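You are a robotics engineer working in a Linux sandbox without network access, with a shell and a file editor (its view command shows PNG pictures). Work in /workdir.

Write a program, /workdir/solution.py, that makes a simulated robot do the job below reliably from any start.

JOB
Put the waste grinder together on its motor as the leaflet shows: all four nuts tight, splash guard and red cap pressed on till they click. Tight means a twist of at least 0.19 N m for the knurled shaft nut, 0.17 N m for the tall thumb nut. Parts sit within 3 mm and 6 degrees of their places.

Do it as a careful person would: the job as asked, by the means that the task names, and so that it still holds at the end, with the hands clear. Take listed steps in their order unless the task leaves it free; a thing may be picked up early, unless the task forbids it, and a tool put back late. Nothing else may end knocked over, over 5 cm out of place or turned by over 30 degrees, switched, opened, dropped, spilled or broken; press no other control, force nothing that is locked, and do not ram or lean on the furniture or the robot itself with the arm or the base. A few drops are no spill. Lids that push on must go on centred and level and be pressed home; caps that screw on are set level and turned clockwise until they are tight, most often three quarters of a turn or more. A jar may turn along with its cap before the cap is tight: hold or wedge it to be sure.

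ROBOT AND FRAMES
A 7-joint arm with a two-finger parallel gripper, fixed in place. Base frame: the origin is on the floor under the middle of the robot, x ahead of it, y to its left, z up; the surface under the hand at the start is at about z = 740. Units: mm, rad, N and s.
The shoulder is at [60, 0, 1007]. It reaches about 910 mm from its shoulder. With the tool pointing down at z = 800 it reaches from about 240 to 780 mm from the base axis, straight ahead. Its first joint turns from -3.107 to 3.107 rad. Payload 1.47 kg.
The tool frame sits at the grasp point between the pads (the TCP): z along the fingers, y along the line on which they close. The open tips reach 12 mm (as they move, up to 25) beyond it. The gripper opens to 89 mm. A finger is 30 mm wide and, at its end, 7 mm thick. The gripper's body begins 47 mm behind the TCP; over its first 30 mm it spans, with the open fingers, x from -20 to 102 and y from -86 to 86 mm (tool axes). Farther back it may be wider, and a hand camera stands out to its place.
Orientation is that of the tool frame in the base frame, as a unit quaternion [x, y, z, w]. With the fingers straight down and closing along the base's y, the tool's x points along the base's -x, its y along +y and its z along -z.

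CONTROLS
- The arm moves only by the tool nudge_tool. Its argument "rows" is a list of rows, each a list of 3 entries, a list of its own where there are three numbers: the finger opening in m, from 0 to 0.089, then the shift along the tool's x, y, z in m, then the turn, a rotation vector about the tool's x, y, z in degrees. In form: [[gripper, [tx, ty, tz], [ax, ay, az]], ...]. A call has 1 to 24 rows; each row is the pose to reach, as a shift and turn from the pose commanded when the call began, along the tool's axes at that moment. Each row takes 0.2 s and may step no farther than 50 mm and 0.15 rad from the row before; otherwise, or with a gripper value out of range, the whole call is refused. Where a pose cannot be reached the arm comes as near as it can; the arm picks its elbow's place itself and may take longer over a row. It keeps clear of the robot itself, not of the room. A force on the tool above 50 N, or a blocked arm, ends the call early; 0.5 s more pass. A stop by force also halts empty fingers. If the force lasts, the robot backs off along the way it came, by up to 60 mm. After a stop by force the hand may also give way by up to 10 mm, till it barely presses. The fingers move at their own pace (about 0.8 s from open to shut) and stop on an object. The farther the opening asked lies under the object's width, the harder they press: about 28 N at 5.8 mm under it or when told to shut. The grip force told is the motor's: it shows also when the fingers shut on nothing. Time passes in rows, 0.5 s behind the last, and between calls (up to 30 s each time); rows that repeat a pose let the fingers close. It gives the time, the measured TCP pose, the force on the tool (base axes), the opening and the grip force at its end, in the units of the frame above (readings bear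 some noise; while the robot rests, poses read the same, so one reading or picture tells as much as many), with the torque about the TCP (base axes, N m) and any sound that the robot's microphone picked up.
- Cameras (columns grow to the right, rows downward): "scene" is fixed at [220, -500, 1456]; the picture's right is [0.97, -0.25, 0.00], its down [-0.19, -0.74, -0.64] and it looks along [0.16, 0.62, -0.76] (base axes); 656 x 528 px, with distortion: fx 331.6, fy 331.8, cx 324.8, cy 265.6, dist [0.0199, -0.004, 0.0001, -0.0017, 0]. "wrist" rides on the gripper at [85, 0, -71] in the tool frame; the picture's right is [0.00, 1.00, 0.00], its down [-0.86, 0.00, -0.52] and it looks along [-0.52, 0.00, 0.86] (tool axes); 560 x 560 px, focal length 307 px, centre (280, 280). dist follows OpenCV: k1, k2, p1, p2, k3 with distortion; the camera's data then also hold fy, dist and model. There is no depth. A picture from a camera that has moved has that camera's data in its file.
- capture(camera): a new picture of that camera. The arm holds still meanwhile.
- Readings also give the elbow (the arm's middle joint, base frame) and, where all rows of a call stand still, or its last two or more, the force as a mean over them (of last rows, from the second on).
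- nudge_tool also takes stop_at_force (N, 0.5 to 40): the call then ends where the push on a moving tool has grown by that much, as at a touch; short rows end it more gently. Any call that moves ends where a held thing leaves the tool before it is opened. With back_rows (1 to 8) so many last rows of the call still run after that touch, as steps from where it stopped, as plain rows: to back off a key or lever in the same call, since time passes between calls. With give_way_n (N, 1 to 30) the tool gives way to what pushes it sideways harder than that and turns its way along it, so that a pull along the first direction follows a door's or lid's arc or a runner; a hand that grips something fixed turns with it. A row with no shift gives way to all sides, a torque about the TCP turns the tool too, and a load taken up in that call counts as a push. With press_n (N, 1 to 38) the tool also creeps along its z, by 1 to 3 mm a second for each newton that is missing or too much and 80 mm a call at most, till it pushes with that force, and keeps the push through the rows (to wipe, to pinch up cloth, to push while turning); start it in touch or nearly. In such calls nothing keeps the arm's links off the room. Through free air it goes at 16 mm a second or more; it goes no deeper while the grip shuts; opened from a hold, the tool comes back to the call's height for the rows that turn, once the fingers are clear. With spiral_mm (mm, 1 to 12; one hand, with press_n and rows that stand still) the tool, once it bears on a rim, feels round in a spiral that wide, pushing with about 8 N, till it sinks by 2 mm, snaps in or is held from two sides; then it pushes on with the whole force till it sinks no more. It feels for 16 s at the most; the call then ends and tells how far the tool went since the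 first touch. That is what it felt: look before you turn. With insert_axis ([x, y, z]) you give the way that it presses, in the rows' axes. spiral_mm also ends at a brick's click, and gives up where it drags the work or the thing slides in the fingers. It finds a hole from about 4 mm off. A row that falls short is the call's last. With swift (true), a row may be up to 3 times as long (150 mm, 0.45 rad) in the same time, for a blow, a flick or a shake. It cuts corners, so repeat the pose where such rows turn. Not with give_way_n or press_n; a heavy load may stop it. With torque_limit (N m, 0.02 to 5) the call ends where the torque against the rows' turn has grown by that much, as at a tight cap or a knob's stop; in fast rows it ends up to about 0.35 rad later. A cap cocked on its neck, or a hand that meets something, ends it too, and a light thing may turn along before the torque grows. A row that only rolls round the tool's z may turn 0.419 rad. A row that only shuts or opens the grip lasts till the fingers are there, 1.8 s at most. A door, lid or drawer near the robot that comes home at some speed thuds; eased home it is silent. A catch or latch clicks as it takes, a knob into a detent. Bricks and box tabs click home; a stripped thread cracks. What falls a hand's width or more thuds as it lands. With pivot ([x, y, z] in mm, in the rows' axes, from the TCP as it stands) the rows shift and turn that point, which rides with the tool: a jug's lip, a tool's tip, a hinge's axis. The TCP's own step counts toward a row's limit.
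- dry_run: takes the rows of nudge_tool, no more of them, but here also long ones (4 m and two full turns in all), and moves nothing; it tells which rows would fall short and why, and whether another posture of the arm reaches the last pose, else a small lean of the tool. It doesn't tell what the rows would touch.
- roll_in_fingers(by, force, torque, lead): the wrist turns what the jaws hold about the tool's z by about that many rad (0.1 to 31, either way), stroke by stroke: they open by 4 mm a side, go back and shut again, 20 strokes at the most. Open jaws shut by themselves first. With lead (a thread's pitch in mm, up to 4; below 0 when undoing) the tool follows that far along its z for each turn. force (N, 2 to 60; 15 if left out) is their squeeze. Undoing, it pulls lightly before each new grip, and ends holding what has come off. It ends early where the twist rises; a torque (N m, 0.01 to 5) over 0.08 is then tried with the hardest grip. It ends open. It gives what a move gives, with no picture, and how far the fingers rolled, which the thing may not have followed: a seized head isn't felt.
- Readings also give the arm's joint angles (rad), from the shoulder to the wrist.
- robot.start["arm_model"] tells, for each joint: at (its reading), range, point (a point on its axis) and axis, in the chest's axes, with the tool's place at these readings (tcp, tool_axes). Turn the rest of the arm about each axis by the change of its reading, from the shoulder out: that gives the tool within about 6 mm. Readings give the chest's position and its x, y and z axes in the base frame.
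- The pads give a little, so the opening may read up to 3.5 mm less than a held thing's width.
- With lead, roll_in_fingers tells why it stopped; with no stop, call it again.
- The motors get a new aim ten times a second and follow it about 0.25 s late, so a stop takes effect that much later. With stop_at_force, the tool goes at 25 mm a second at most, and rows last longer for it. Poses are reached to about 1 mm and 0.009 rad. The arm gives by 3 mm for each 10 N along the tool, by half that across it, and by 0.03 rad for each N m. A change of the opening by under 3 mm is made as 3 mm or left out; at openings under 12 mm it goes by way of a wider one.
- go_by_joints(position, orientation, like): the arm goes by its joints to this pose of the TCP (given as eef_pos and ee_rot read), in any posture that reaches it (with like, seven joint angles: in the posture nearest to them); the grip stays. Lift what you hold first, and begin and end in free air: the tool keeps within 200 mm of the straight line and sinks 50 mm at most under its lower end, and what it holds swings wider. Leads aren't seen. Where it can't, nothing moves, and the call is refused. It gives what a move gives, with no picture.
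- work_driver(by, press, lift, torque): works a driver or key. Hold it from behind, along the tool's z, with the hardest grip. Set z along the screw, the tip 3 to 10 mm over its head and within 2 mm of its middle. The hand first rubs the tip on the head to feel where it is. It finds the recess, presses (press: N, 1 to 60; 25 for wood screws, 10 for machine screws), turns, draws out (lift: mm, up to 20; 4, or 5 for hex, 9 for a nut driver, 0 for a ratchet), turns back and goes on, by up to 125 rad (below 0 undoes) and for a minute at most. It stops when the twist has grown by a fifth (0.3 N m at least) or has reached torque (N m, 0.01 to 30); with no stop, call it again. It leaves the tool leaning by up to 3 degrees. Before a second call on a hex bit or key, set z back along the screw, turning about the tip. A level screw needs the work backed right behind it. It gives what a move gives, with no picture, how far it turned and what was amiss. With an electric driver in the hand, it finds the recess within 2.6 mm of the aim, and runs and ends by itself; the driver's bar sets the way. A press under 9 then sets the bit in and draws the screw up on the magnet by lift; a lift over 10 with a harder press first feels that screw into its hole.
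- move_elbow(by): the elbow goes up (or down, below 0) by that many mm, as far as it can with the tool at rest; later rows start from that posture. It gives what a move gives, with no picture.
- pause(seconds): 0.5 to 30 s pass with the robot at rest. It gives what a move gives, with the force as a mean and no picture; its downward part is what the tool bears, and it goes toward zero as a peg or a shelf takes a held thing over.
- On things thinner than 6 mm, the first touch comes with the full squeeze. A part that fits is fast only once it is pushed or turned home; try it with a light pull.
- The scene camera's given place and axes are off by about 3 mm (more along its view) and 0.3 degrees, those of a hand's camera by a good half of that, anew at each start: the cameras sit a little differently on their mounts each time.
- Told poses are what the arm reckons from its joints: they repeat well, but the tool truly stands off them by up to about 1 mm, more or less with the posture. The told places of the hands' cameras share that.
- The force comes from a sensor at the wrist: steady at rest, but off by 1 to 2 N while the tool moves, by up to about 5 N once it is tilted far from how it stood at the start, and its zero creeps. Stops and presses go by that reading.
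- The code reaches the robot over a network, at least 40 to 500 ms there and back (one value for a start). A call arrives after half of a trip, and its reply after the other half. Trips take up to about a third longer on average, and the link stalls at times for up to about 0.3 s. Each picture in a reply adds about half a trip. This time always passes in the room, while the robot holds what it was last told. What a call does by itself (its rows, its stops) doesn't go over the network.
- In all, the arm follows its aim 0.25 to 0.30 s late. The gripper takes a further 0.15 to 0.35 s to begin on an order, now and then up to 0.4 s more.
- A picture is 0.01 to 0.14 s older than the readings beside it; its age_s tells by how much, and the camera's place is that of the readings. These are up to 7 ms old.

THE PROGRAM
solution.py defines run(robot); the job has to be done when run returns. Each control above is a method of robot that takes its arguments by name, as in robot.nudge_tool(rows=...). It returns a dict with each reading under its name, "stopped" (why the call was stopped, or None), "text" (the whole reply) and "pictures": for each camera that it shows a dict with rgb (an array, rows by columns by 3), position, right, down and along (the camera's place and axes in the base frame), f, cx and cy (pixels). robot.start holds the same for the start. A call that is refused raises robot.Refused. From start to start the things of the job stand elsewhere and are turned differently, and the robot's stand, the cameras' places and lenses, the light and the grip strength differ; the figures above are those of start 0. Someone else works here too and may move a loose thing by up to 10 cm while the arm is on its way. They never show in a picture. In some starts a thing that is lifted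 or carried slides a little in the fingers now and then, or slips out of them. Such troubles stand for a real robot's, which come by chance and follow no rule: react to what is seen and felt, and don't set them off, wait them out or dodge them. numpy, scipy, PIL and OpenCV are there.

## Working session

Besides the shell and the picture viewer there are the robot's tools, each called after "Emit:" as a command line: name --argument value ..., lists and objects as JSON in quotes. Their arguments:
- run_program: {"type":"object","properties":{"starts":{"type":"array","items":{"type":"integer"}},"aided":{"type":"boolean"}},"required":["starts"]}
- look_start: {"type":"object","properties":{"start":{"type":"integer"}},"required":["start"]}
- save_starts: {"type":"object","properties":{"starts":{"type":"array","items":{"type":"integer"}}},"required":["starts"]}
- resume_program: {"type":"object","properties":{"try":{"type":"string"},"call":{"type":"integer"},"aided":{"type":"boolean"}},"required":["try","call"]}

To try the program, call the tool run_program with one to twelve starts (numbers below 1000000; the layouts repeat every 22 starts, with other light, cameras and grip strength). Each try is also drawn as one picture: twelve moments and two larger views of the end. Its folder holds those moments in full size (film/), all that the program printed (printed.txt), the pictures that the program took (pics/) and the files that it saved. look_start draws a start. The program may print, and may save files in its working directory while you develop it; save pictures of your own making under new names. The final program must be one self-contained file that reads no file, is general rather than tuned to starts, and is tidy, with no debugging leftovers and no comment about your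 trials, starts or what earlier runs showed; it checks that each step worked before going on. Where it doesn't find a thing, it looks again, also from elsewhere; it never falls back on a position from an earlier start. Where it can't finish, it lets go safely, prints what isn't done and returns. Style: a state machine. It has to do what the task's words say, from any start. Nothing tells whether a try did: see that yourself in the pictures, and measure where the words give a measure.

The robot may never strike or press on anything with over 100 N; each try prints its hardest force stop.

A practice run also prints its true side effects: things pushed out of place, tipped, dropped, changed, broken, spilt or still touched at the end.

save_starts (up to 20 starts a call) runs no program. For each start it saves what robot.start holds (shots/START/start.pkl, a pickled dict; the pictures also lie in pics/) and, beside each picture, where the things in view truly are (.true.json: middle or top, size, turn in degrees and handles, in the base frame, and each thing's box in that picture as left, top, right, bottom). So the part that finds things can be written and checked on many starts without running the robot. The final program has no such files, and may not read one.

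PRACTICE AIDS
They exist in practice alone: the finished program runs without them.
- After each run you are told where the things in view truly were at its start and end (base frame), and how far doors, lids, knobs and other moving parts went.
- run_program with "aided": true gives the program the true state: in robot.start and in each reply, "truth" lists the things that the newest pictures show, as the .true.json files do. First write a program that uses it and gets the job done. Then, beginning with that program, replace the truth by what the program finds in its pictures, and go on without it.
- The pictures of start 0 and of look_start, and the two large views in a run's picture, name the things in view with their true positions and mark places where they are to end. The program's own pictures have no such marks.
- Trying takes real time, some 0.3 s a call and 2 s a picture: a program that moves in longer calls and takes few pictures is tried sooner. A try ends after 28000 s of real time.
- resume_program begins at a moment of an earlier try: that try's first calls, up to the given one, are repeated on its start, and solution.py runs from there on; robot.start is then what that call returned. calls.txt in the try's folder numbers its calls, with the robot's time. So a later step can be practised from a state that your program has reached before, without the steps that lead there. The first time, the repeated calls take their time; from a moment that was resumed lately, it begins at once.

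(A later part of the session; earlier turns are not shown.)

```bash
cd /workdir && wc src/* dev/* && cat build.sh
```

```text
   201    895   7106 src/10_geometry.py
   108    592   4579 src/20_parts.py
   187   1127   9402 src/30_view.py
   226   1433  10969 src/35_find.py
   195   1240   9721 src/40_arm.py
   210   1416  10375 src/50_plan.py
   103    526   4661 src/60_hand.py
   176   1016   8505 src/70_look.py
   414   1871  18334 src/80_job.py
    28    109   1790 dev/aid.py
    78    222   3784 dev/base.py
     8     24    426 dev/data.py
    23     69   1147 dev/e1.py
    32     99   1605 dev/e2.py
   111    456   7689 dev/e3.py
     4     17    217 dev/ed.py
     6     11    300 dev/lib.py
    96    513   7325 dev/log.py
    46    150   2470 dev/meas.py
     9     18    424 dev/r1.py
    10     40    592 dev/r2.py
    11     30    550 dev/r3.py
    14     55    732 dev/rec.py
    39     99   2010 dev/survey.py
    90    225   4767 dev/vis.py
     8     27    347 dev/x1.py
     6     11    107 dev/x2.py
    47    212   2558 dev/x3.py
    42    153   1971 dev/x4.py
  2528  12656 124463 total
#!/bin/sh
cd /workdir; cat src/*.py "$@" > solution.py
```

```bash
cd /workdir && cat src/10* src/20* 
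```

```text
"""Puts the waste grinder together on its motor, in the order of its leaflet.

Lengths are in mm and angles in rad. A pose is a 4 x 4 matrix; most helpers take stacks of them.
The bench frame sits under the motor's axis, with x toward the rear stud and z up.
"""
import math
from dataclasses import dataclass, field, replace
from functools import cached_property
from itertools import islice

import cv2
import numpy as np
from scipy.spatial.transform import Rotation

TABLE = 740.0
TURN = 2 * math.pi


class Trouble(Exception):
    """A step did not work; the state machine looks again and goes on from what it sees."""


# ---------------------------------------------------------------- poses

def unit(v):
    v = np.asarray(v, float)
    return v / np.maximum(np.linalg.norm(v, axis=-1, keepdims=True), 1e-9)


def wrap(angle):
    return (angle + math.pi) % TURN - math.pi


def shift(x=0.0, y=0.0, z=0.0):
    x, y, z = np.broadcast_arrays(x, y, z)
    pose = np.tile(np.eye(4), x.shape + (1, 1))
    pose[..., :3, 3] = np.stack([x, y, z], -1)
    return pose


def about(axis, angle):
    angle = np.asarray(angle, float)
    i, j = (axis + 1) % 3, (axis + 2) % 3
    pose = np.tile(np.eye(4), angle.shape + (1, 1))
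    pose[..., i, i] = pose[..., j, j] = np.cos(angle)
    pose[..., j, i] = np.sin(angle)
    pose[..., i, j] = -np.sin(angle)
    return pose


def rx(angle):
    return about(0, angle)


def ry(angle):
    return about(1, angle)


def rz(angle):
    return about(2, angle)


def inv(pose):
    return np.linalg.inv(pose)


def twist(step):
    """The pose for three shifts and a rotation vector."""
    pose = shift(*step[:3])
    pose[:3, :3] = Rotation.from_rotvec(step[3:]).as_matrix()
    return pose


def untwist(pose):
    return np.r_[pose[:3, 3], Rotation.from_matrix(pose[:3, :3]).as_rotvec()]


def apply(pose, points):
    """Points (n x 3) moved by a pose or by each of a stack of poses."""
    return points @ np.swapaxes(pose[..., :3, :3], -1, -2) + pose[..., None, :3, 3]


def heading_of(pose):
    return math.atan2(pose[1, 0], pose[0, 0])


def tilt_of(pose):
    return math.acos(np.clip(pose[2, 2], -1, 1))


def apart(a, b):
    """Level distance between two poses."""
    return float(np.linalg.norm(a[:2, 3] - b[:2, 3]))


def circle(count):
    return np.arange(count) * TURN / count


def turned(tools, centre, angle):
    """The tool poses, turned clockwise about the plumb line through `centre`."""
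    foot = shift(*np.moveaxis(centre, -1, 0))
    return foot @ rz(-np.asarray(angle)) @ inv(foot) @ tools


def facing(heading, lean=0.0):
    """The tool with its camera toward `heading`, and its fingers leaning that way from straight down."""
    return rz(heading) @ ry(-np.asarray(lean)) @ rx(math.pi)


# ---------------------------------------------------------------- solids

class Tube:
    """An upright cylinder or cone, with or without a bore."""

    def __init__(self, radius, low, high, bore=0.0, x=0.0, y=0.0, top=None):
        self.radius, self.low, self.high, self.bore = radius, low, high, bore
        self.top = radius if top is None else top
        self.foot = np.array([x, y, 0.0])
        self.middle = np.array([x, y, (low + high) / 2])
        self.size = math.hypot(radius, (high - low) / 2)

    def radius_at(self, z):
        return self.radius + (self.top - self.radius) * (z - self.low) / (self.high - self.low)

    def distance(self, points):
        r = np.hypot(points[..., 0] - self.foot[0], points[..., 1] - self.foot[1])
        z = points[..., 2]
        slope = math.cos(math.atan2(self.top - self.radius, self.high - self.low))
        side = (r - self.radius_at(np.clip(z, self.low, self.high))) * slope
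        if self.bore:
            side = np.maximum(side, self.bore - r)
        end = np.maximum(self.low - z, z - self.high)
        return np.hypot(np.maximum(side, 0), np.maximum(end, 0)) + np.minimum(np.maximum(side, end), 0)

    def edges(self, eye):
        """Points and tangents on the rims, and on the contour as seen from `eye`."""
        rims = [(self.radius, self.low), (self.top, self.high)]
        if self.bore:
            rims += [(self.bore, self.low), (self.bore, self.high)]
        points, tangents = [], []
        for radius, z in rims:
            a = circle(int(np.clip(radius * 3, 12, 100)))
            points.append(self.foot + np.stack([radius * np.cos(a), radius * np.sin(a), z + 0 * a], 1))
            tangents.append(np.stack([-np.sin(a), np.cos(a), 0 * a], 1))
        ray = eye - self.foot
        graze = self.radius_at(ray[2]) / max(math.hypot(ray[0], ray[1]), 1e-6)
        count = int((self.high - self.low) / 2.5)
        if abs(graze) < 1 and count:
            along = (np.arange(count)[:, None] + 0.5) / count
            for side in (1, -1):
                a = math.atan2(ray[1], ray[0]) + side * math.acos(graze)
                out = np.array([math.cos(a), math.sin(a), 0])
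                line = out * (self.top - self.radius) + [0, 0, self.high - self.low]
                points.append(self.foot + out * self.radius + [0, 0, self.low] + along * line)
                tangents.append(np.tile(unit(line), (count, 1)))
        return np.vstack(points), np.vstack(tangents)


class Bar:
    """A box between the given x, y and z limits of its own frame."""

    def __init__(self, xs, ys, zs, frame=np.eye(4)):
        self.low, self.high = np.array([xs, ys, zs], float).T
        self.frame, self.back = frame, inv(frame)
        self.middle = apply(frame, (self.low + self.high)[None] / 2)[0]
        self.size = np.linalg.norm(self.high - self.low) / 2

    def distance(self, points):
        local = points @ self.back[:3, :3].T + self.back[:3, 3]
        out = np.maximum(self.low - local, local - self.high)
        return np.linalg.norm(np.maximum(out, 0), axis=-1) + np.minimum(out.max(-1), 0)

    def edges(self, eye):
        points, tangents = [], []
        span = self.high - self.low
        for axis in range(3):
            count = int(min(span[axis] / 2, 30))
            for corner in ((0, 0), (0, 1), (1, 0), (1, 1)):
                share = np.zeros((count, 3))
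                share[:, axis] = (np.arange(count) + 1) / (count + 1)
                share[:, [(axis + 1) % 3, (axis + 2) % 3]] = corner
                points.append(self.low + share * span)
                tangents.append(np.tile(self.frame[:3, axis], (count, 1)))
        return apply(self.frame, np.vstack(points)), np.vstack(tangents)


class Dots:
    """Round marks on a level face; they show in pictures and are in nothing's way."""

    def __init__(self, radius, xs, ys, z):
        self.radius, self.spots = radius, np.array([(x, y, z) for x in xs for y in ys], float)
        self.middle, self.size = self.spots.mean(0), 0.0

    def distance(self, points):
        return np.full(points.shape[:-1], np.inf)

    def edges(self, eye):
        out = rz(circle(max(8, int(3 * self.radius))))[:, :3, 0]
        tangents = np.tile(np.cross([0, 0, 1], out), (len(self.spots), 1))
        return (self.spots[:, None] + self.radius * out).reshape(-1, 3), tangents


# ---------------------------------------------------------------- the parts

EARS = (0.0, math.radians(110), -math.radians(110))
STUD_CIRCLE, PIN_CIRCLE, INLET_CIRCLE, PEG_PITCH = 82.0, 33.0, 66.0, 42.0
FLOOR, RIM, STUD_TOP, SHAFT_TOP = 103.0, 115.0, 136.0, 148.0
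STUDS = [(STUD_CIRCLE * math.cos(a), STUD_CIRCLE * math.sin(a)) for a in EARS]

SOLIDS = {
    "motor": [Tube(62, 97, RIM, 59), Tube(59, 0, FLOOR), Tube(6, FLOOR, 135), Tube(3.6, 135, SHAFT_TOP)]
    + [Bar((61, 91), (-8.7, 8.7), (107, RIM), rz(a)) for a in EARS]
    + [Tube(3, RIM, STUD_TOP, 0, x, y) for x, y in STUDS],
    "seal": [Tube(15, 0, 9, 6.3)],
    "spacer": [Tube(11, 0, 10, 6.3)],
    "plate": [Tube(52, 0, 4), Tube(13, 4, 16.5, 6.3)]
    + [Tube(3.2, 4, 16.5, 0, x) for x in (PIN_CIRCLE, -PIN_CIRCLE)]
    + [Dots(2.2, (-16, 0, 16), ys, 4) for ys in ((28, 40), (-28, -40))],
    "lug": [Tube(8, 0, 11, 4), Bar((6, 16.6), (-5.3, 5.3), (0, 11))],
    "shaft nut": [Tube(12.8, 0, 16, 4.2)],
    "ring": [Tube(57, 0, 40, 54.2)],
    "hopper": [Tube(62, 0, 34), Tube(62, 34, 66, 36, top=39.5), Tube(39.5, 66, 81.5, 36),
               Tube(11, 50, 54.5, 0, -INLET_CIRCLE), Tube(7.6, 54.5, 70.3, 0, -INLET_CIRCLE)]
    + [Bar((61, 75), (-7.8, 7.8), (0, 5), rz(a)) for a in EARS]
    + [Tube(9.7, 0, 5, 3.8, x, y) for x, y in STUDS],
    "thumb nut": [Tube(7, 0, 40, 3.6), Tube(12.5, 40, 53.6)],
    "guard": [Tube(45, 0, 11.7, 40), Tube(45, 11.7, 14.7, 22)],
    "cap": [Tube(11, 0, 18.6), Dots(8, [0], [0], 0)],
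    "holder": [Bar((-62, 62), (-20, 20), (0, 8.5))]
    + [Tube(2.7, 8.5, 22, 0, x) for x in (-PEG_PITCH, 0, PEG_PITCH)],
    "leaflet": [Bar((0, 2), (-210, 210), (0, 310), ry(math.radians(31.5)))],
    "easel": [Bar((35, 195), (-210, 210), (0, 50)), Bar((90, 195), (-210, 210), (0, 140))],
    # The wall and the next job's things, in the bench frame.
    "room": [Bar((-900, 900), (347, 700), (-700, 900)),
             Bar((0, 200), (-900, -428), (0, 310), shift(180) @ ry(math.radians(31.5))),
             Bar((57, 105), (-900, -392), (0, 112)), Bar((-244, -12), (-900, -395), (0, 34)),
             Bar((-244, 57), (-900, -460), (0, 45))],
}
STOCK = {"hopper": 1, "plate": 1, "ring": 1, "guard": 1, "holder": 1, "thumb nut": 3,
         "seal": 1, "cap": 1, "shaft nut": 1, "spacer": 1, "lug": 2}
ROUND = ("seal", "spacer", "shaft nut", "ring", "thumb nut", "guard", "cap")
PEGS = shift(np.array([-PEG_PITCH, 0, PEG_PITCH]), 0, 8.5)
LYING = shift(-27, 0, 6.9) @ ry(math.radians(82))


def tipped(kind, tilt):
    """The pose in which the kind touches the ground, tipped by an angle about its middle."""
    pose = ry(tilt) @ shift(z=-max(solid.high for solid in SOLIDS[kind] if solid.size) / 2)
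    return shift(z=-Thing(kind, pose).skin[:, 2].min()) @ pose


@dataclass(eq=False)
class Thing:
    """A part at a pose; `score` and `seen` tell how well and on how many edge points it matched a picture."""
    kind: str
    pose: np.ndarray
    score: float = 1.0
    seen: int = 0

    @property
    def solids(self):
        return SOLIDS[self.kind]

    @property
    def bounds(self):
        """The middle and the radius of a ball round it."""
        middle = np.mean([solid.middle for solid in self.solids if solid.size], 0)
        size = max(np.linalg.norm(solid.middle - middle) + solid.size for solid in self.solids)
        return apply(self.pose, middle[None])[0], size

    @property
    def skin(self):
        """Points on its rims and corners."""
        return apply(self.pose, np.vstack([solid.edges(solid.middle)[0][::4] for solid in self.solids]))

    @property
    def lying(self):
        return 0.8 < tilt_of(self.pose) < 2.4

    @property
    def inverted(self):
        return tilt_of(self.pose) >= 2.4

    @property
    def reclining(self):
        """Whether it is a thumb nut on its side, as they come."""
        return self.lying and self.kind == "thumb nut"

    @property
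    def leaning(self):
        return self.reclining and abs(tilt_of(self.pose) - tilt_of(LYING)) > 0.1

    @property
    def overturned(self):
        return self.inverted or self.lying and not self.reclining

    @property
    def merit(self):
        """Weighs matches with different numbers of edge points against each other."""
        return self.score * math.sqrt(self.seen)

    @property
    def heading(self):
        return math.atan2(self.pose[1, 2], self.pose[0, 2]) if self.lying else heading_of(self.pose)

    def distance(self, points):
        local = apply(inv(self.pose), points)
        return np.min([solid.distance(local) for solid in self.solids], 0)
```

```bash
cd /workdir && cat src/30* src/35* 
```

```text
# ---------------------------------------------------------------- pictures

CAMERA = np.array([[0, -0.856, -0.517, 85.0], [1, 0, 0, 0], [0, -0.517, 0.856, -70.3], [0, 0, 0, 1]])
RAY_STEPS = np.r_[0.6, 1.3, 2:20:1.5, 20:170:4.0]


def knuckle_angle(opening):
    """How far the links that carry the fingers are swung out."""
    return math.asin((opening / 2 - 9) / 55)


def tip_reach(opening):
    """How far the fingertips stand beyond the TCP; they swing out as the fingers close."""
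    return 55 * math.cos(knuckle_angle(opening)) - 29.7


def in_sight(points, solids, eye):
    """Which points the solids don't hide from `eye`."""
    rays = points[:, None] + unit(eye - points)[:, None] * RAY_STEPS[:, None]
    return np.all([solid.distance(rays).min(1) > -0.001 for solid in solids], 0)


def outline(solids, eye):
    """Points and tangents of the edges that show from `eye`."""
    points, tangents = map(np.vstack, zip(*(solid.edges(eye) for solid in solids)))
    shown = in_sight(points, solids, eye)
    return points[shown], tangents[shown]


class View:
    """A picture of the wrist camera, with the camera's pose."""

    def __init__(self, picture, opening):
        self.rgb = picture["rgb"]
        self.focus, self.centre = picture["f"], np.array([picture["cx"], picture["cy"]])
        self.told = shift(*picture["position"])
        axes = np.array([picture["right"], picture["down"], picture["along"]])
        self.told[:3, :3] = Rotation.from_matrix(axes.T).as_matrix()
        self.smooth = cv2.GaussianBlur(self.rgb.astype(np.float32), (0, 0), 0.7)
        self.free = self.beside_fingers(opening)
        self.correct(np.eye(4))

    def correct(self, mount):
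        """Sets how the camera truly sits, against where it is said to sit."""
        self.pose = self.told @ mount
        self.back, self.eye = inv(self.pose), self.pose[:3, 3]

    @cached_property
    def field(self):
        return cv2.GaussianBlur(edge_field(self.smooth, self.free), (0, 0), 1.0)

    def beside_fingers(self, opening):
        free = np.ones(self.rgb.shape[:2], np.uint8)
        free[505:] = 0
        blocks = [(15, 0, 6.5, 18, 0), (15, 0, 13, 45, 16), (18, 2, 20, 62, 40), (18, 0, 55, 85, 58)]
        for side in (1, -1):
            for half, inner, outer, far, near in blocks:
                corners = np.array([[x, side * (opening / 2 + y), tip_reach(opening) - z]
                                    for x in (half, -half) for y in (inner, outer) for z in (far, near)])
                local = apply(inv(CAMERA), corners)
                pixels = self.centre + self.focus * local[:, :2] / local[:, 2:]
                cv2.fillConvexPoly(free, cv2.convexHull(pixels.astype(np.int32)), 0)
        return cv2.erode(free, np.ones((13, 13), np.uint8), borderValue=0)

    def beside(self, things, level):
        """The pixels in which neither the fingers nor the things hide what lies at a level over the table."""
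        free = self.free.copy()
        for thing in things:
            for solid in thing.solids:
                points = apply(thing.pose, solid.edges(solid.middle)[0])
                if points[:, 2].max() > TABLE + min(level - 2, 12) and apply(self.back, points)[:, 2].min() > 10:
                    cv2.fillConvexPoly(free, cv2.convexHull(self.project(points).astype(np.int32)), 0)
        return free

    def project(self, points):
        local = points @ self.back[:3, :3].T + self.back[:3, 3]
        return self.centre + self.focus * local[..., :2] / np.maximum(local[..., 2:], 1e-3)

    def on_plane(self, pixels, z):
        """Where the pixels' rays meet the level plane at height z."""
        pixels = np.asarray(pixels, float)
        rays = np.concatenate([(pixels - self.centre) / self.focus, np.ones(pixels.shape[:-1] + (1,))], -1)
        rays = rays @ self.pose[:3, :3].T
        return self.eye + rays * (z - self.eye[2]) / np.minimum(rays[..., 2:], -1e-3)

    @staticmethod
    def sample(image, pixels):
        pixels = np.clip(pixels, -9, 9999).astype(np.float32)
        grid = pixels.reshape(len(pixels), -1, 2)
        values = cv2.remap(image, grid[..., 0], grid[..., 1], cv2.INTER_LINEAR)
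        return values.reshape(pixels.shape[:-1] + image.shape[2:])

    def colour(self, points):
        """The logarithm of the middling colour at the points, or None if few of them show."""
        pixels = self.project(points)
        pixels = pixels[self.sample(self.free, pixels) > 0]
        return np.log(np.median(self.sample(self.smooth, pixels), 0) + 3) if len(pixels) > 4 else None

    def match(self, points, tangents, window):
        """The nearest clear edge across each model edge: its pixel, its normal and its weight."""
        pixels = self.project(points)
        along = unit(self.project(points + 0.1 * tangents) - pixels)
        normals = along[:, ::-1] * [-1, 1]
        steps = np.arange(-window - 1.5, window + 1.6, 0.5)
        probes = pixels[:, None] + normals[:, None] * steps[:, None]
        shade = sum(self.sample(self.smooth, probes + along[:, None] * k) for k in (-1.5, 0, 1.5)) / 3
        slope = np.linalg.norm(shade[:, 2:] - shade[:, :-2], axis=2) / (shade[:, 1:-1].mean(2) + 25)
        left, middle, right, steps = slope[:, :-2], slope[:, 1:-1], slope[:, 2:], steps[2:-2]
        merit = np.sqrt(middle) * (middle >= left) * (middle > right) * np.exp(-0.5 * (steps / (0.6 * window)) ** 2)
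        best = np.arange(len(points)), merit.argmax(1)
        left, middle, right = left[best], middle[best], right[best]
        offset = steps[best[1]] + np.clip(0.25 * (left - right) / np.minimum(left - 2 * middle + right, -1e-6), -1, 1)
        weights = np.clip((middle - 0.02) / 0.08, 0, 1) * (merit[best] > 0)
        return pixels + normals * offset[:, None], normals, weights

    def edges_of(self, thing, others=()):
        """The thing's edges that this picture can show, in its own frame."""
        if not self.sample(self.free, self.project(thing.skin)).any():
            return np.zeros((2, 0, 3))
        points, tangents = outline(thing.solids, apply(inv(thing.pose), self.eye[None])[0])
        placed = apply(thing.pose, points)
        shown = self.sample(self.free, self.project(placed)) > 0
        middle, size = thing.bounds
        for other in others:
            centre, radius = other.bounds
            if np.linalg.norm(np.cross(centre - middle, unit(self.eye - middle))) > radius + size or not shown.any():
                continue
            back = inv(other.pose)
            shown[shown] = in_sight(apply(back, placed[shown]), other.solids, apply(back, self.eye[None])[0])
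        return points[shown], tangents[shown]


# ---------------------------------------------------------------- fitting models to pictures

LEVEL = np.eye(4)
ON_TABLE = (30, 30, 0.03, 1e-4, 1e-4, 0.5)
MOUNT_SLACK = (1.5, 1.5, 1.5, 0.004, 0.004, 0.004)


def fit(thing, views, slack=ON_TABLE, window=8.0, others=(), axes=LEVEL, mount=None):
    """The thing, moved till its edges lie on those in the views, with the share of them that match.

    `slack` tells how far it may shift along and turn about `axes`. With `mount`, the camera's seat is
    fitted as well, in place.
    """
    if thing.kind in ROUND and not thing.lying and axes is LEVEL:
        slack = (*slack[:5], 1e-4)
    frame = axes.copy()
    frame[:3, 3] = thing.bounds[0]
    prior = np.r_[slack, MOUNT_SLACK if mount is not None else [1e-6] * 6] ** -2.0 * 0.3
    moved, seat = replace(thing, score=0.0, seen=0), np.zeros(6) if mount is None else untwist(mount)
    total, edges = np.r_[np.zeros(6), seat], []
    for k, width in enumerate(np.r_[np.geomspace(window, 1.5, 6), 1.5]):
        for view in views if mount is not None else ():
            view.correct(mount)
        if k in (0, 3):
            edges = [(view, *view.edges_of(moved, others)) for view in views]
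            edges = [each for each in edges if len(each[1]) > 5]
        if not edges:
            return moved
        slopes, misses, weights = map(np.concatenate, zip(*(misfit(*each, moved.pose, frame, width) for each in edges)))
        step = np.zeros(12)
        for _ in range(4):
            trust = weights / (1 + ((misses + slopes @ step) / (0.3 * width)) ** 2)
            step = -np.linalg.solve(slopes.T @ (slopes * trust[:, None]) + np.diag(prior),
                                    slopes.T @ (trust * misses) + prior * total)
        total += step
        moved.pose = frame @ twist(total[:6]) @ inv(frame) @ thing.pose
        if mount is not None:
            mount[:] = twist(total[6:])
    moved.score = float(np.mean(weights * np.exp(-0.5 * (misses / 0.8) ** 2)))
    moved.seen = len(weights)
    return moved


def misfit(view, points, tangents, pose, frame, window):
    """How each edge point's miss changes with the thing's and the camera's pose; the misses; their weights."""
    points = apply(pose, points)
    found, normals, weights = view.match(points, tangents @ pose[:3, :3].T, window)
    local = apply(view.back, points)
    depth = np.maximum(local[:, 2:], 1.0)
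    pull = np.c_[normals, -(normals * local[:, :2]).sum(1, keepdims=True) / depth] * view.focus / depth
    turned = pull @ view.pose[:3, :3].T @ frame[:3, :3]
    slopes = np.c_[turned, np.cross(apply(inv(frame), points), turned), -pull, -np.cross(local, pull)]
    return slopes, ((view.project(points) - found) * normals).sum(1), weights


# ---------------------------------------------------------------- finding things

ABOVE = np.array([0, 0, 1e4])
FOUND, GONE = 0.43, 0.24


def hoop(radius, z):
    return np.c_[radius * np.cos(circle(12)), radius * np.sin(circle(12)), np.full(12, z)]


@dataclass
class Look:
    """What marks a kind at a `rest`: its edges within `depth` of `level`, tried in `yaws`, then all its edges in `spins`.

    Each of its `paints` pairs points on it with limits for their lightness, redness and yellowness against the table.
    A match counts from `score` on.
    """
    kind: str
    level: float
    paints: list
    yaws: tuple = (0.0,)
    spins: tuple = (0.0,)
    rest: np.ndarray = field(default_factory=lambda: np.eye(4))
    depth: float = 0.5
    score: float = FOUND


def on_its_side(kind, paint):
    tube = SOLIDS[kind][0]
    return Look(kind, tube.radius, [(hoop(tube.radius - 4, tube.high / 2), paint)], circle(24)[:12],
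                rest=tipped(kind, TURN / 4), depth=16, score=0.5)


STEEL = (-9, 9), (-0.3, 0.03), (-0.35, 0.03)
SLATE = (-9, 0.2), (-0.3, -0.04), (-0.4, -0.05)
BLACK = (-9, -0.25), (-0.25, 0.15), (-0.35, 0.12)
WHITE = (0.03, 9), (-0.25, 0.05), (-0.3, 0.05)
BRASS = (-9, 9), (-0.2, 0.4), (0.15, 9)
WOOD = (-1, 0.5), (0.02, 0.3), (0.04, 0.4)
BLUE = (-9, 9), (-9, -0.25), (-9, -0.28)
RED = (-9, 9), (0.27, 9), (-0.3, 0.25)
NUT_PAINTS = [(np.linspace([0, 0, 4], [0, 0, 28], 12), BRASS), (hoop(5, 47), BLACK)]
LOOKS = {look.kind: look for look in [
    Look("motor", RIM, [], spins=circle(240)),
    Look("hopper", 81.5, [(hoop(52, 48), SLATE)], spins=circle(180)),
    Look("plate", 4, [(hoop(22, 4), STEEL)], spins=circle(90)[:45]),
    Look("ring", 40, [], score=0.31),
    Look("guard", 14.7, [(hoop(34, 14.7), BLACK)]),
    Look("holder", 8.5, [(hoop(14, 8.5) * [4, 1, 1], WOOD)], circle(90)[:45]),
    Look("thumb nut", 11, NUT_PAINTS, circle(32), rest=LYING, depth=16, score=0.5),
    Look("seal", 9, [(hoop(10.5, 9), BLUE)]),
    Look("cap", 18.6, [(hoop(6, 18.6), RED)]),
    Look("shaft nut", 16, [(hoop(8.5, 16), BLACK)]),
    Look("spacer", 10, [(hoop(8.6, 10), WHITE)]),
    Look("lug", 11, [(np.vstack([hoop(6, 11), np.linspace([7, 0, 11], [14, 0, 11], 6)]), BRASS)], circle(20)),
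]}
ROLLERS = {"seal": BLUE, "cap": RED, "shaft nut": BLACK, "spacer": WHITE}
FALLEN = [
    Look("thumb nut", 53.6, [(np.linspace([0, 0, 2], [0, 0, 14], 12), BRASS), (hoop(8, 53.6), BLACK)], score=0.5),
    Look("thumb nut", 13.6, [(hoop(3, 8), BRASS), (hoop(10, 44), BLACK)], rest=tipped("thumb nut", math.pi), score=0.5),
    *[on_its_side(kind, paint) for kind, paint in ROLLERS.items()],
]


def edge_field(image, valid):
    """Each pixel's edge as the cosine and sine of twice its direction, scaled by its clearness."""
    gx, gy = cv2.Sobel(image, -1, 1, 0) / 8, cv2.Sobel(image, -1, 0, 1) / 8
    field = np.dstack([(gy * gy - gx * gx).sum(2), -2 * (gx * gy).sum(2)])
    size = np.linalg.norm(field, axis=2) + 1e-6
    clear = np.clip((np.sqrt(size) / (image.mean(2) + 25) - 0.015) / 0.06, 0, 1) * valid
    return field * (clear / size)[..., None].astype(np.float32)


def doubled(directions):
    x, y = np.moveaxis(unit(directions), -1, 0)
    return np.stack([x * x - y * y, 2 * x * y], -1)


def stencil(look, yaw, grain):
    """A kernel that answers the look's edges in a plan view."""
    pose = rz(yaw) @ look.rest
    solids = [solid for solid in SOLIDS[look.kind] if len(look.spins) == 1 or not solid.middle[:2].any()]
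    points, tangents = outline(solids, apply(inv(pose), ABOVE[None])[0])
    points, tangents = apply(pose, points), tangents @ pose[:3, :3].T
    keep = (np.abs(points[:, 2] - look.level) < look.depth) & (np.abs(tangents[:, 2]) < 0.8)
    cells = np.round(points[keep, :2] / grain).astype(int)
    half = np.abs(cells).max()
    kernel = np.zeros((2 * half + 1, 2 * half + 1, 2), np.float32)
    np.add.at(kernel, (cells[:, 1] + half, cells[:, 0] + half), doubled(tangents[keep, :2]) / keep.sum())
    return kernel


def seeds(views, look, middle, reach, others=()):
    """Poses within `reach` of `middle` at which the look's stencil answers most in the merged views, best first."""
    grain = max((views[0].eye[2] - TABLE - look.level) / views[0].focus, 0.9) * (1.4 if look.kind == "holder" else 1)
    steps = np.arange(-reach - 70, reach + 70, grain)
    plane = np.stack(np.broadcast_arrays(*np.meshgrid(middle[0] + steps, middle[1] + steps), TABLE + look.level), -1)
    fields, counts = 0, 0
    for view in views:
        pixels = view.project(plane)
        valid = view.sample(view.beside(others, look.level), pixels) > 0
        fields, counts = fields + edge_field(view.sample(view.smooth, pixels), valid), counts + valid
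    merged = (fields / (counts + 0.3)[..., None]).astype(np.float32)
    best, yaws = np.zeros((2, len(steps), len(steps)), np.float32)
    for yaw in look.yaws:
        kernel = stencil(look, yaw, grain)
        answer = sum(cv2.filter2D(merged[..., k], -1, kernel[..., k]) for k in (0, 1))
        best, yaws = np.maximum(best, answer), np.where(answer > best, yaw, yaws)
    best *= np.abs(plane[..., :2] - middle[:2]).max(-1) < reach
    rows, columns = np.nonzero((best > 0.15) & (best >= cv2.dilate(best, np.ones((11, 11)))))
    for _, i, j in sorted(zip(best[rows, columns], rows, columns), reverse=True)[:300]:
        yield shift(*plane[i, j, :2], TABLE) @ rz(yaws[i, j]) @ look.rest


def likeliest(views, kind, poses, eye=ABOVE):
    """Of many poses, the one at which the kind's edges, as they show from `eye`, lie best on those in the views."""
    points, tangents = outline(SOLIDS[kind], eye)
    answers = np.zeros(len(poses))
    for first in range(0, len(poses), 500):
        some = slice(first, first + 500)
        starts, ends = apply(poses[some], points), apply(poses[some], points + 0.1 * tangents)
        for view in views:
            pixels = view.project(starts)
            answers[some] += (view.sample(view.field, pixels) * doubled(view.project(ends) - pixels)).sum((1, 2))
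    return poses[answers.argmax()]


def painted(thing, views, paints):
    """Whether the thing has these colours in a good share of the views that show it."""
    middle, size = thing.bounds
    around = hoop(size + 8, TABLE) + middle * [1, 1, 0]
    for points, limits in paints:
        pairs = [(view.colour(apply(thing.pose, points)), view.colour(around)) for view in views]
        ratios = [own - table for own, table in pairs if own is not None and table is not None]
        low, high = np.transpose(limits)
        votes = [np.all((low < tint) & (tint < high)) for tint in (np.r_[r.mean(), -np.diff(r)] for r in ratios)]
        if not votes or np.mean(votes) < 0.3:
            return False
    return True


def fit_lying(thing, views, others=()):
    """A thumb nut that lies flat, with one end on another thing, or tipped onto its head."""
    def merit(nut):
        gap = min([other.distance(nut.skin).min() for other in others], default=np.inf)
        possible = nut is fits[0] or nut.leaning and (gap < 3 or tilt_of(nut.pose) > 1.75)
        return nut.score + possible + 0.06 * (nut is fits[0]) - 0.2 * (gap < -3)

    middle = (thing.pose @ shift(z=27))[:2, 3]
    axes, fits = rz(thing.heading), []
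    for tilt in np.radians([82, 70, 96, 110]):
        guess = Thing(thing.kind, shift(*middle) @ axes @ ry(tilt) @ shift(z=-27))
        guess.pose = shift(z=TABLE - guess.skin[:, 2].min()) @ guess.pose
        fits.append(fit(guess, views, (20, 20, 1, 1e-4, 0.1, 0.3) if fits else ON_TABLE, 5, others, axes))
    return max(fits, key=merit)


def fit_cap(thing, views, others, window):
    """The cap, end for end if its mouth shows clearly at the other end."""
    pose = fit(thing, views, window=window, others=others).pose
    same, flipped = (fit(Thing("cap", pose @ turn), views, window=2, others=others)
                     for turn in (LEVEL, shift(z=thing.solids[0].high) @ rx(math.pi)))
    return flipped if flipped.merit > 1.03 * same.merit else same


def respin(thing, views, others):
    """The thing, fitted at the turn about its axis that suits the views best."""
    pose = likeliest(views, thing.kind, thing.pose @ rz(np.radians(np.arange(-90, 90, 2))))
    return fit(Thing(thing.kind, pose), views, window=3, others=others)


def refit(thing, views, others=(), window=5):
    """The thing, fitted anew on what it rests on."""
    if thing.reclining:
        return fit_lying(thing, views, others)
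    if thing.kind == "cap":
        return fit_cap(thing, views, others, window)
    turns = circle(4) if thing.kind == "lug" else [0]
    fits = [fit(Thing(thing.kind, thing.pose @ rz(turn)), views, window=window, others=others) for turn in turns]
    if thing.kind in ("plate", "hopper"):
        fits.append(respin(fits[0], views, others))
    return max(fits, key=lambda each: each.score)


def fit_rest(thing, views, others):
    """A part that can roll, standing or on its side, if that suits the views clearly better than the way it seemed."""
    foot = shift(*thing.bounds[0][:2], TABLE)
    poses = [thing.pose, foot, *(foot @ rz(circle(16)[:8]) @ tipped(thing.kind, TURN / 4))]
    fits = [refit(Thing(thing.kind, pose), views, others) for pose in poses]
    return max(fits, key=lambda each: each.score * (1.05 if each is fits[0] else 1))


def candidates(views, look, middle, reach, count, others=(), allowed=lambda thing: True):
    """The things that match at the look's best seeds that have its colours."""
    def likely(thing):
        return allowed(thing) and painted(thing, views, look.paints)

    found = []
    for thing in islice(filter(likely, (Thing(look.kind, pose) for pose in seeds(views, look, middle, reach, others))), count):
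        if len(look.spins) > 1:
            pose = fit(thing, views, (9, 9, 0.03, 1e-4, 1e-4, 1e-4), 3, others).pose
            thing.pose = likeliest(views, look.kind, pose @ rz(look.spins))
        found.append(refit(thing, views, others, 3))
    return [thing for thing in found if thing.score > look.score]


def find_leaflet(views, bench):
    x, y, yaw = (each.ravel() for each in np.meshgrid(
        np.arange(160, 270, 4.0), np.arange(-170, 130, 4.0), np.radians(np.arange(-7, 7.1, 1))))
    pose = likeliest(views, "leaflet", bench @ shift(x, y) @ rz(yaw), np.array([-1e4, 0, 1e4]))
    return fit(Thing("leaflet", pose), views, window=4)


def gauge_motor(views, rough):
    """The motor and the camera's seat on the hand, from views all round it."""
    rims = [pose for view in views for pose in islice(seeds([view], LOOKS["motor"], rough[:3, 3], 25), 1)]
    centred = shift(*np.mean([pose - rough for pose in rims or [rough]], 0)[:3, 3]) @ rough
    fits = []
    for turn in EARS:
        motor, mount = Thing("motor", centred @ rz(turn)), np.eye(4)
        for window in (12, 6, 3):
            motor = fit(motor, views, window=window, mount=mount)
        fits.append((motor, mount))
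    return max(fits, key=lambda each: each[0].score)
```

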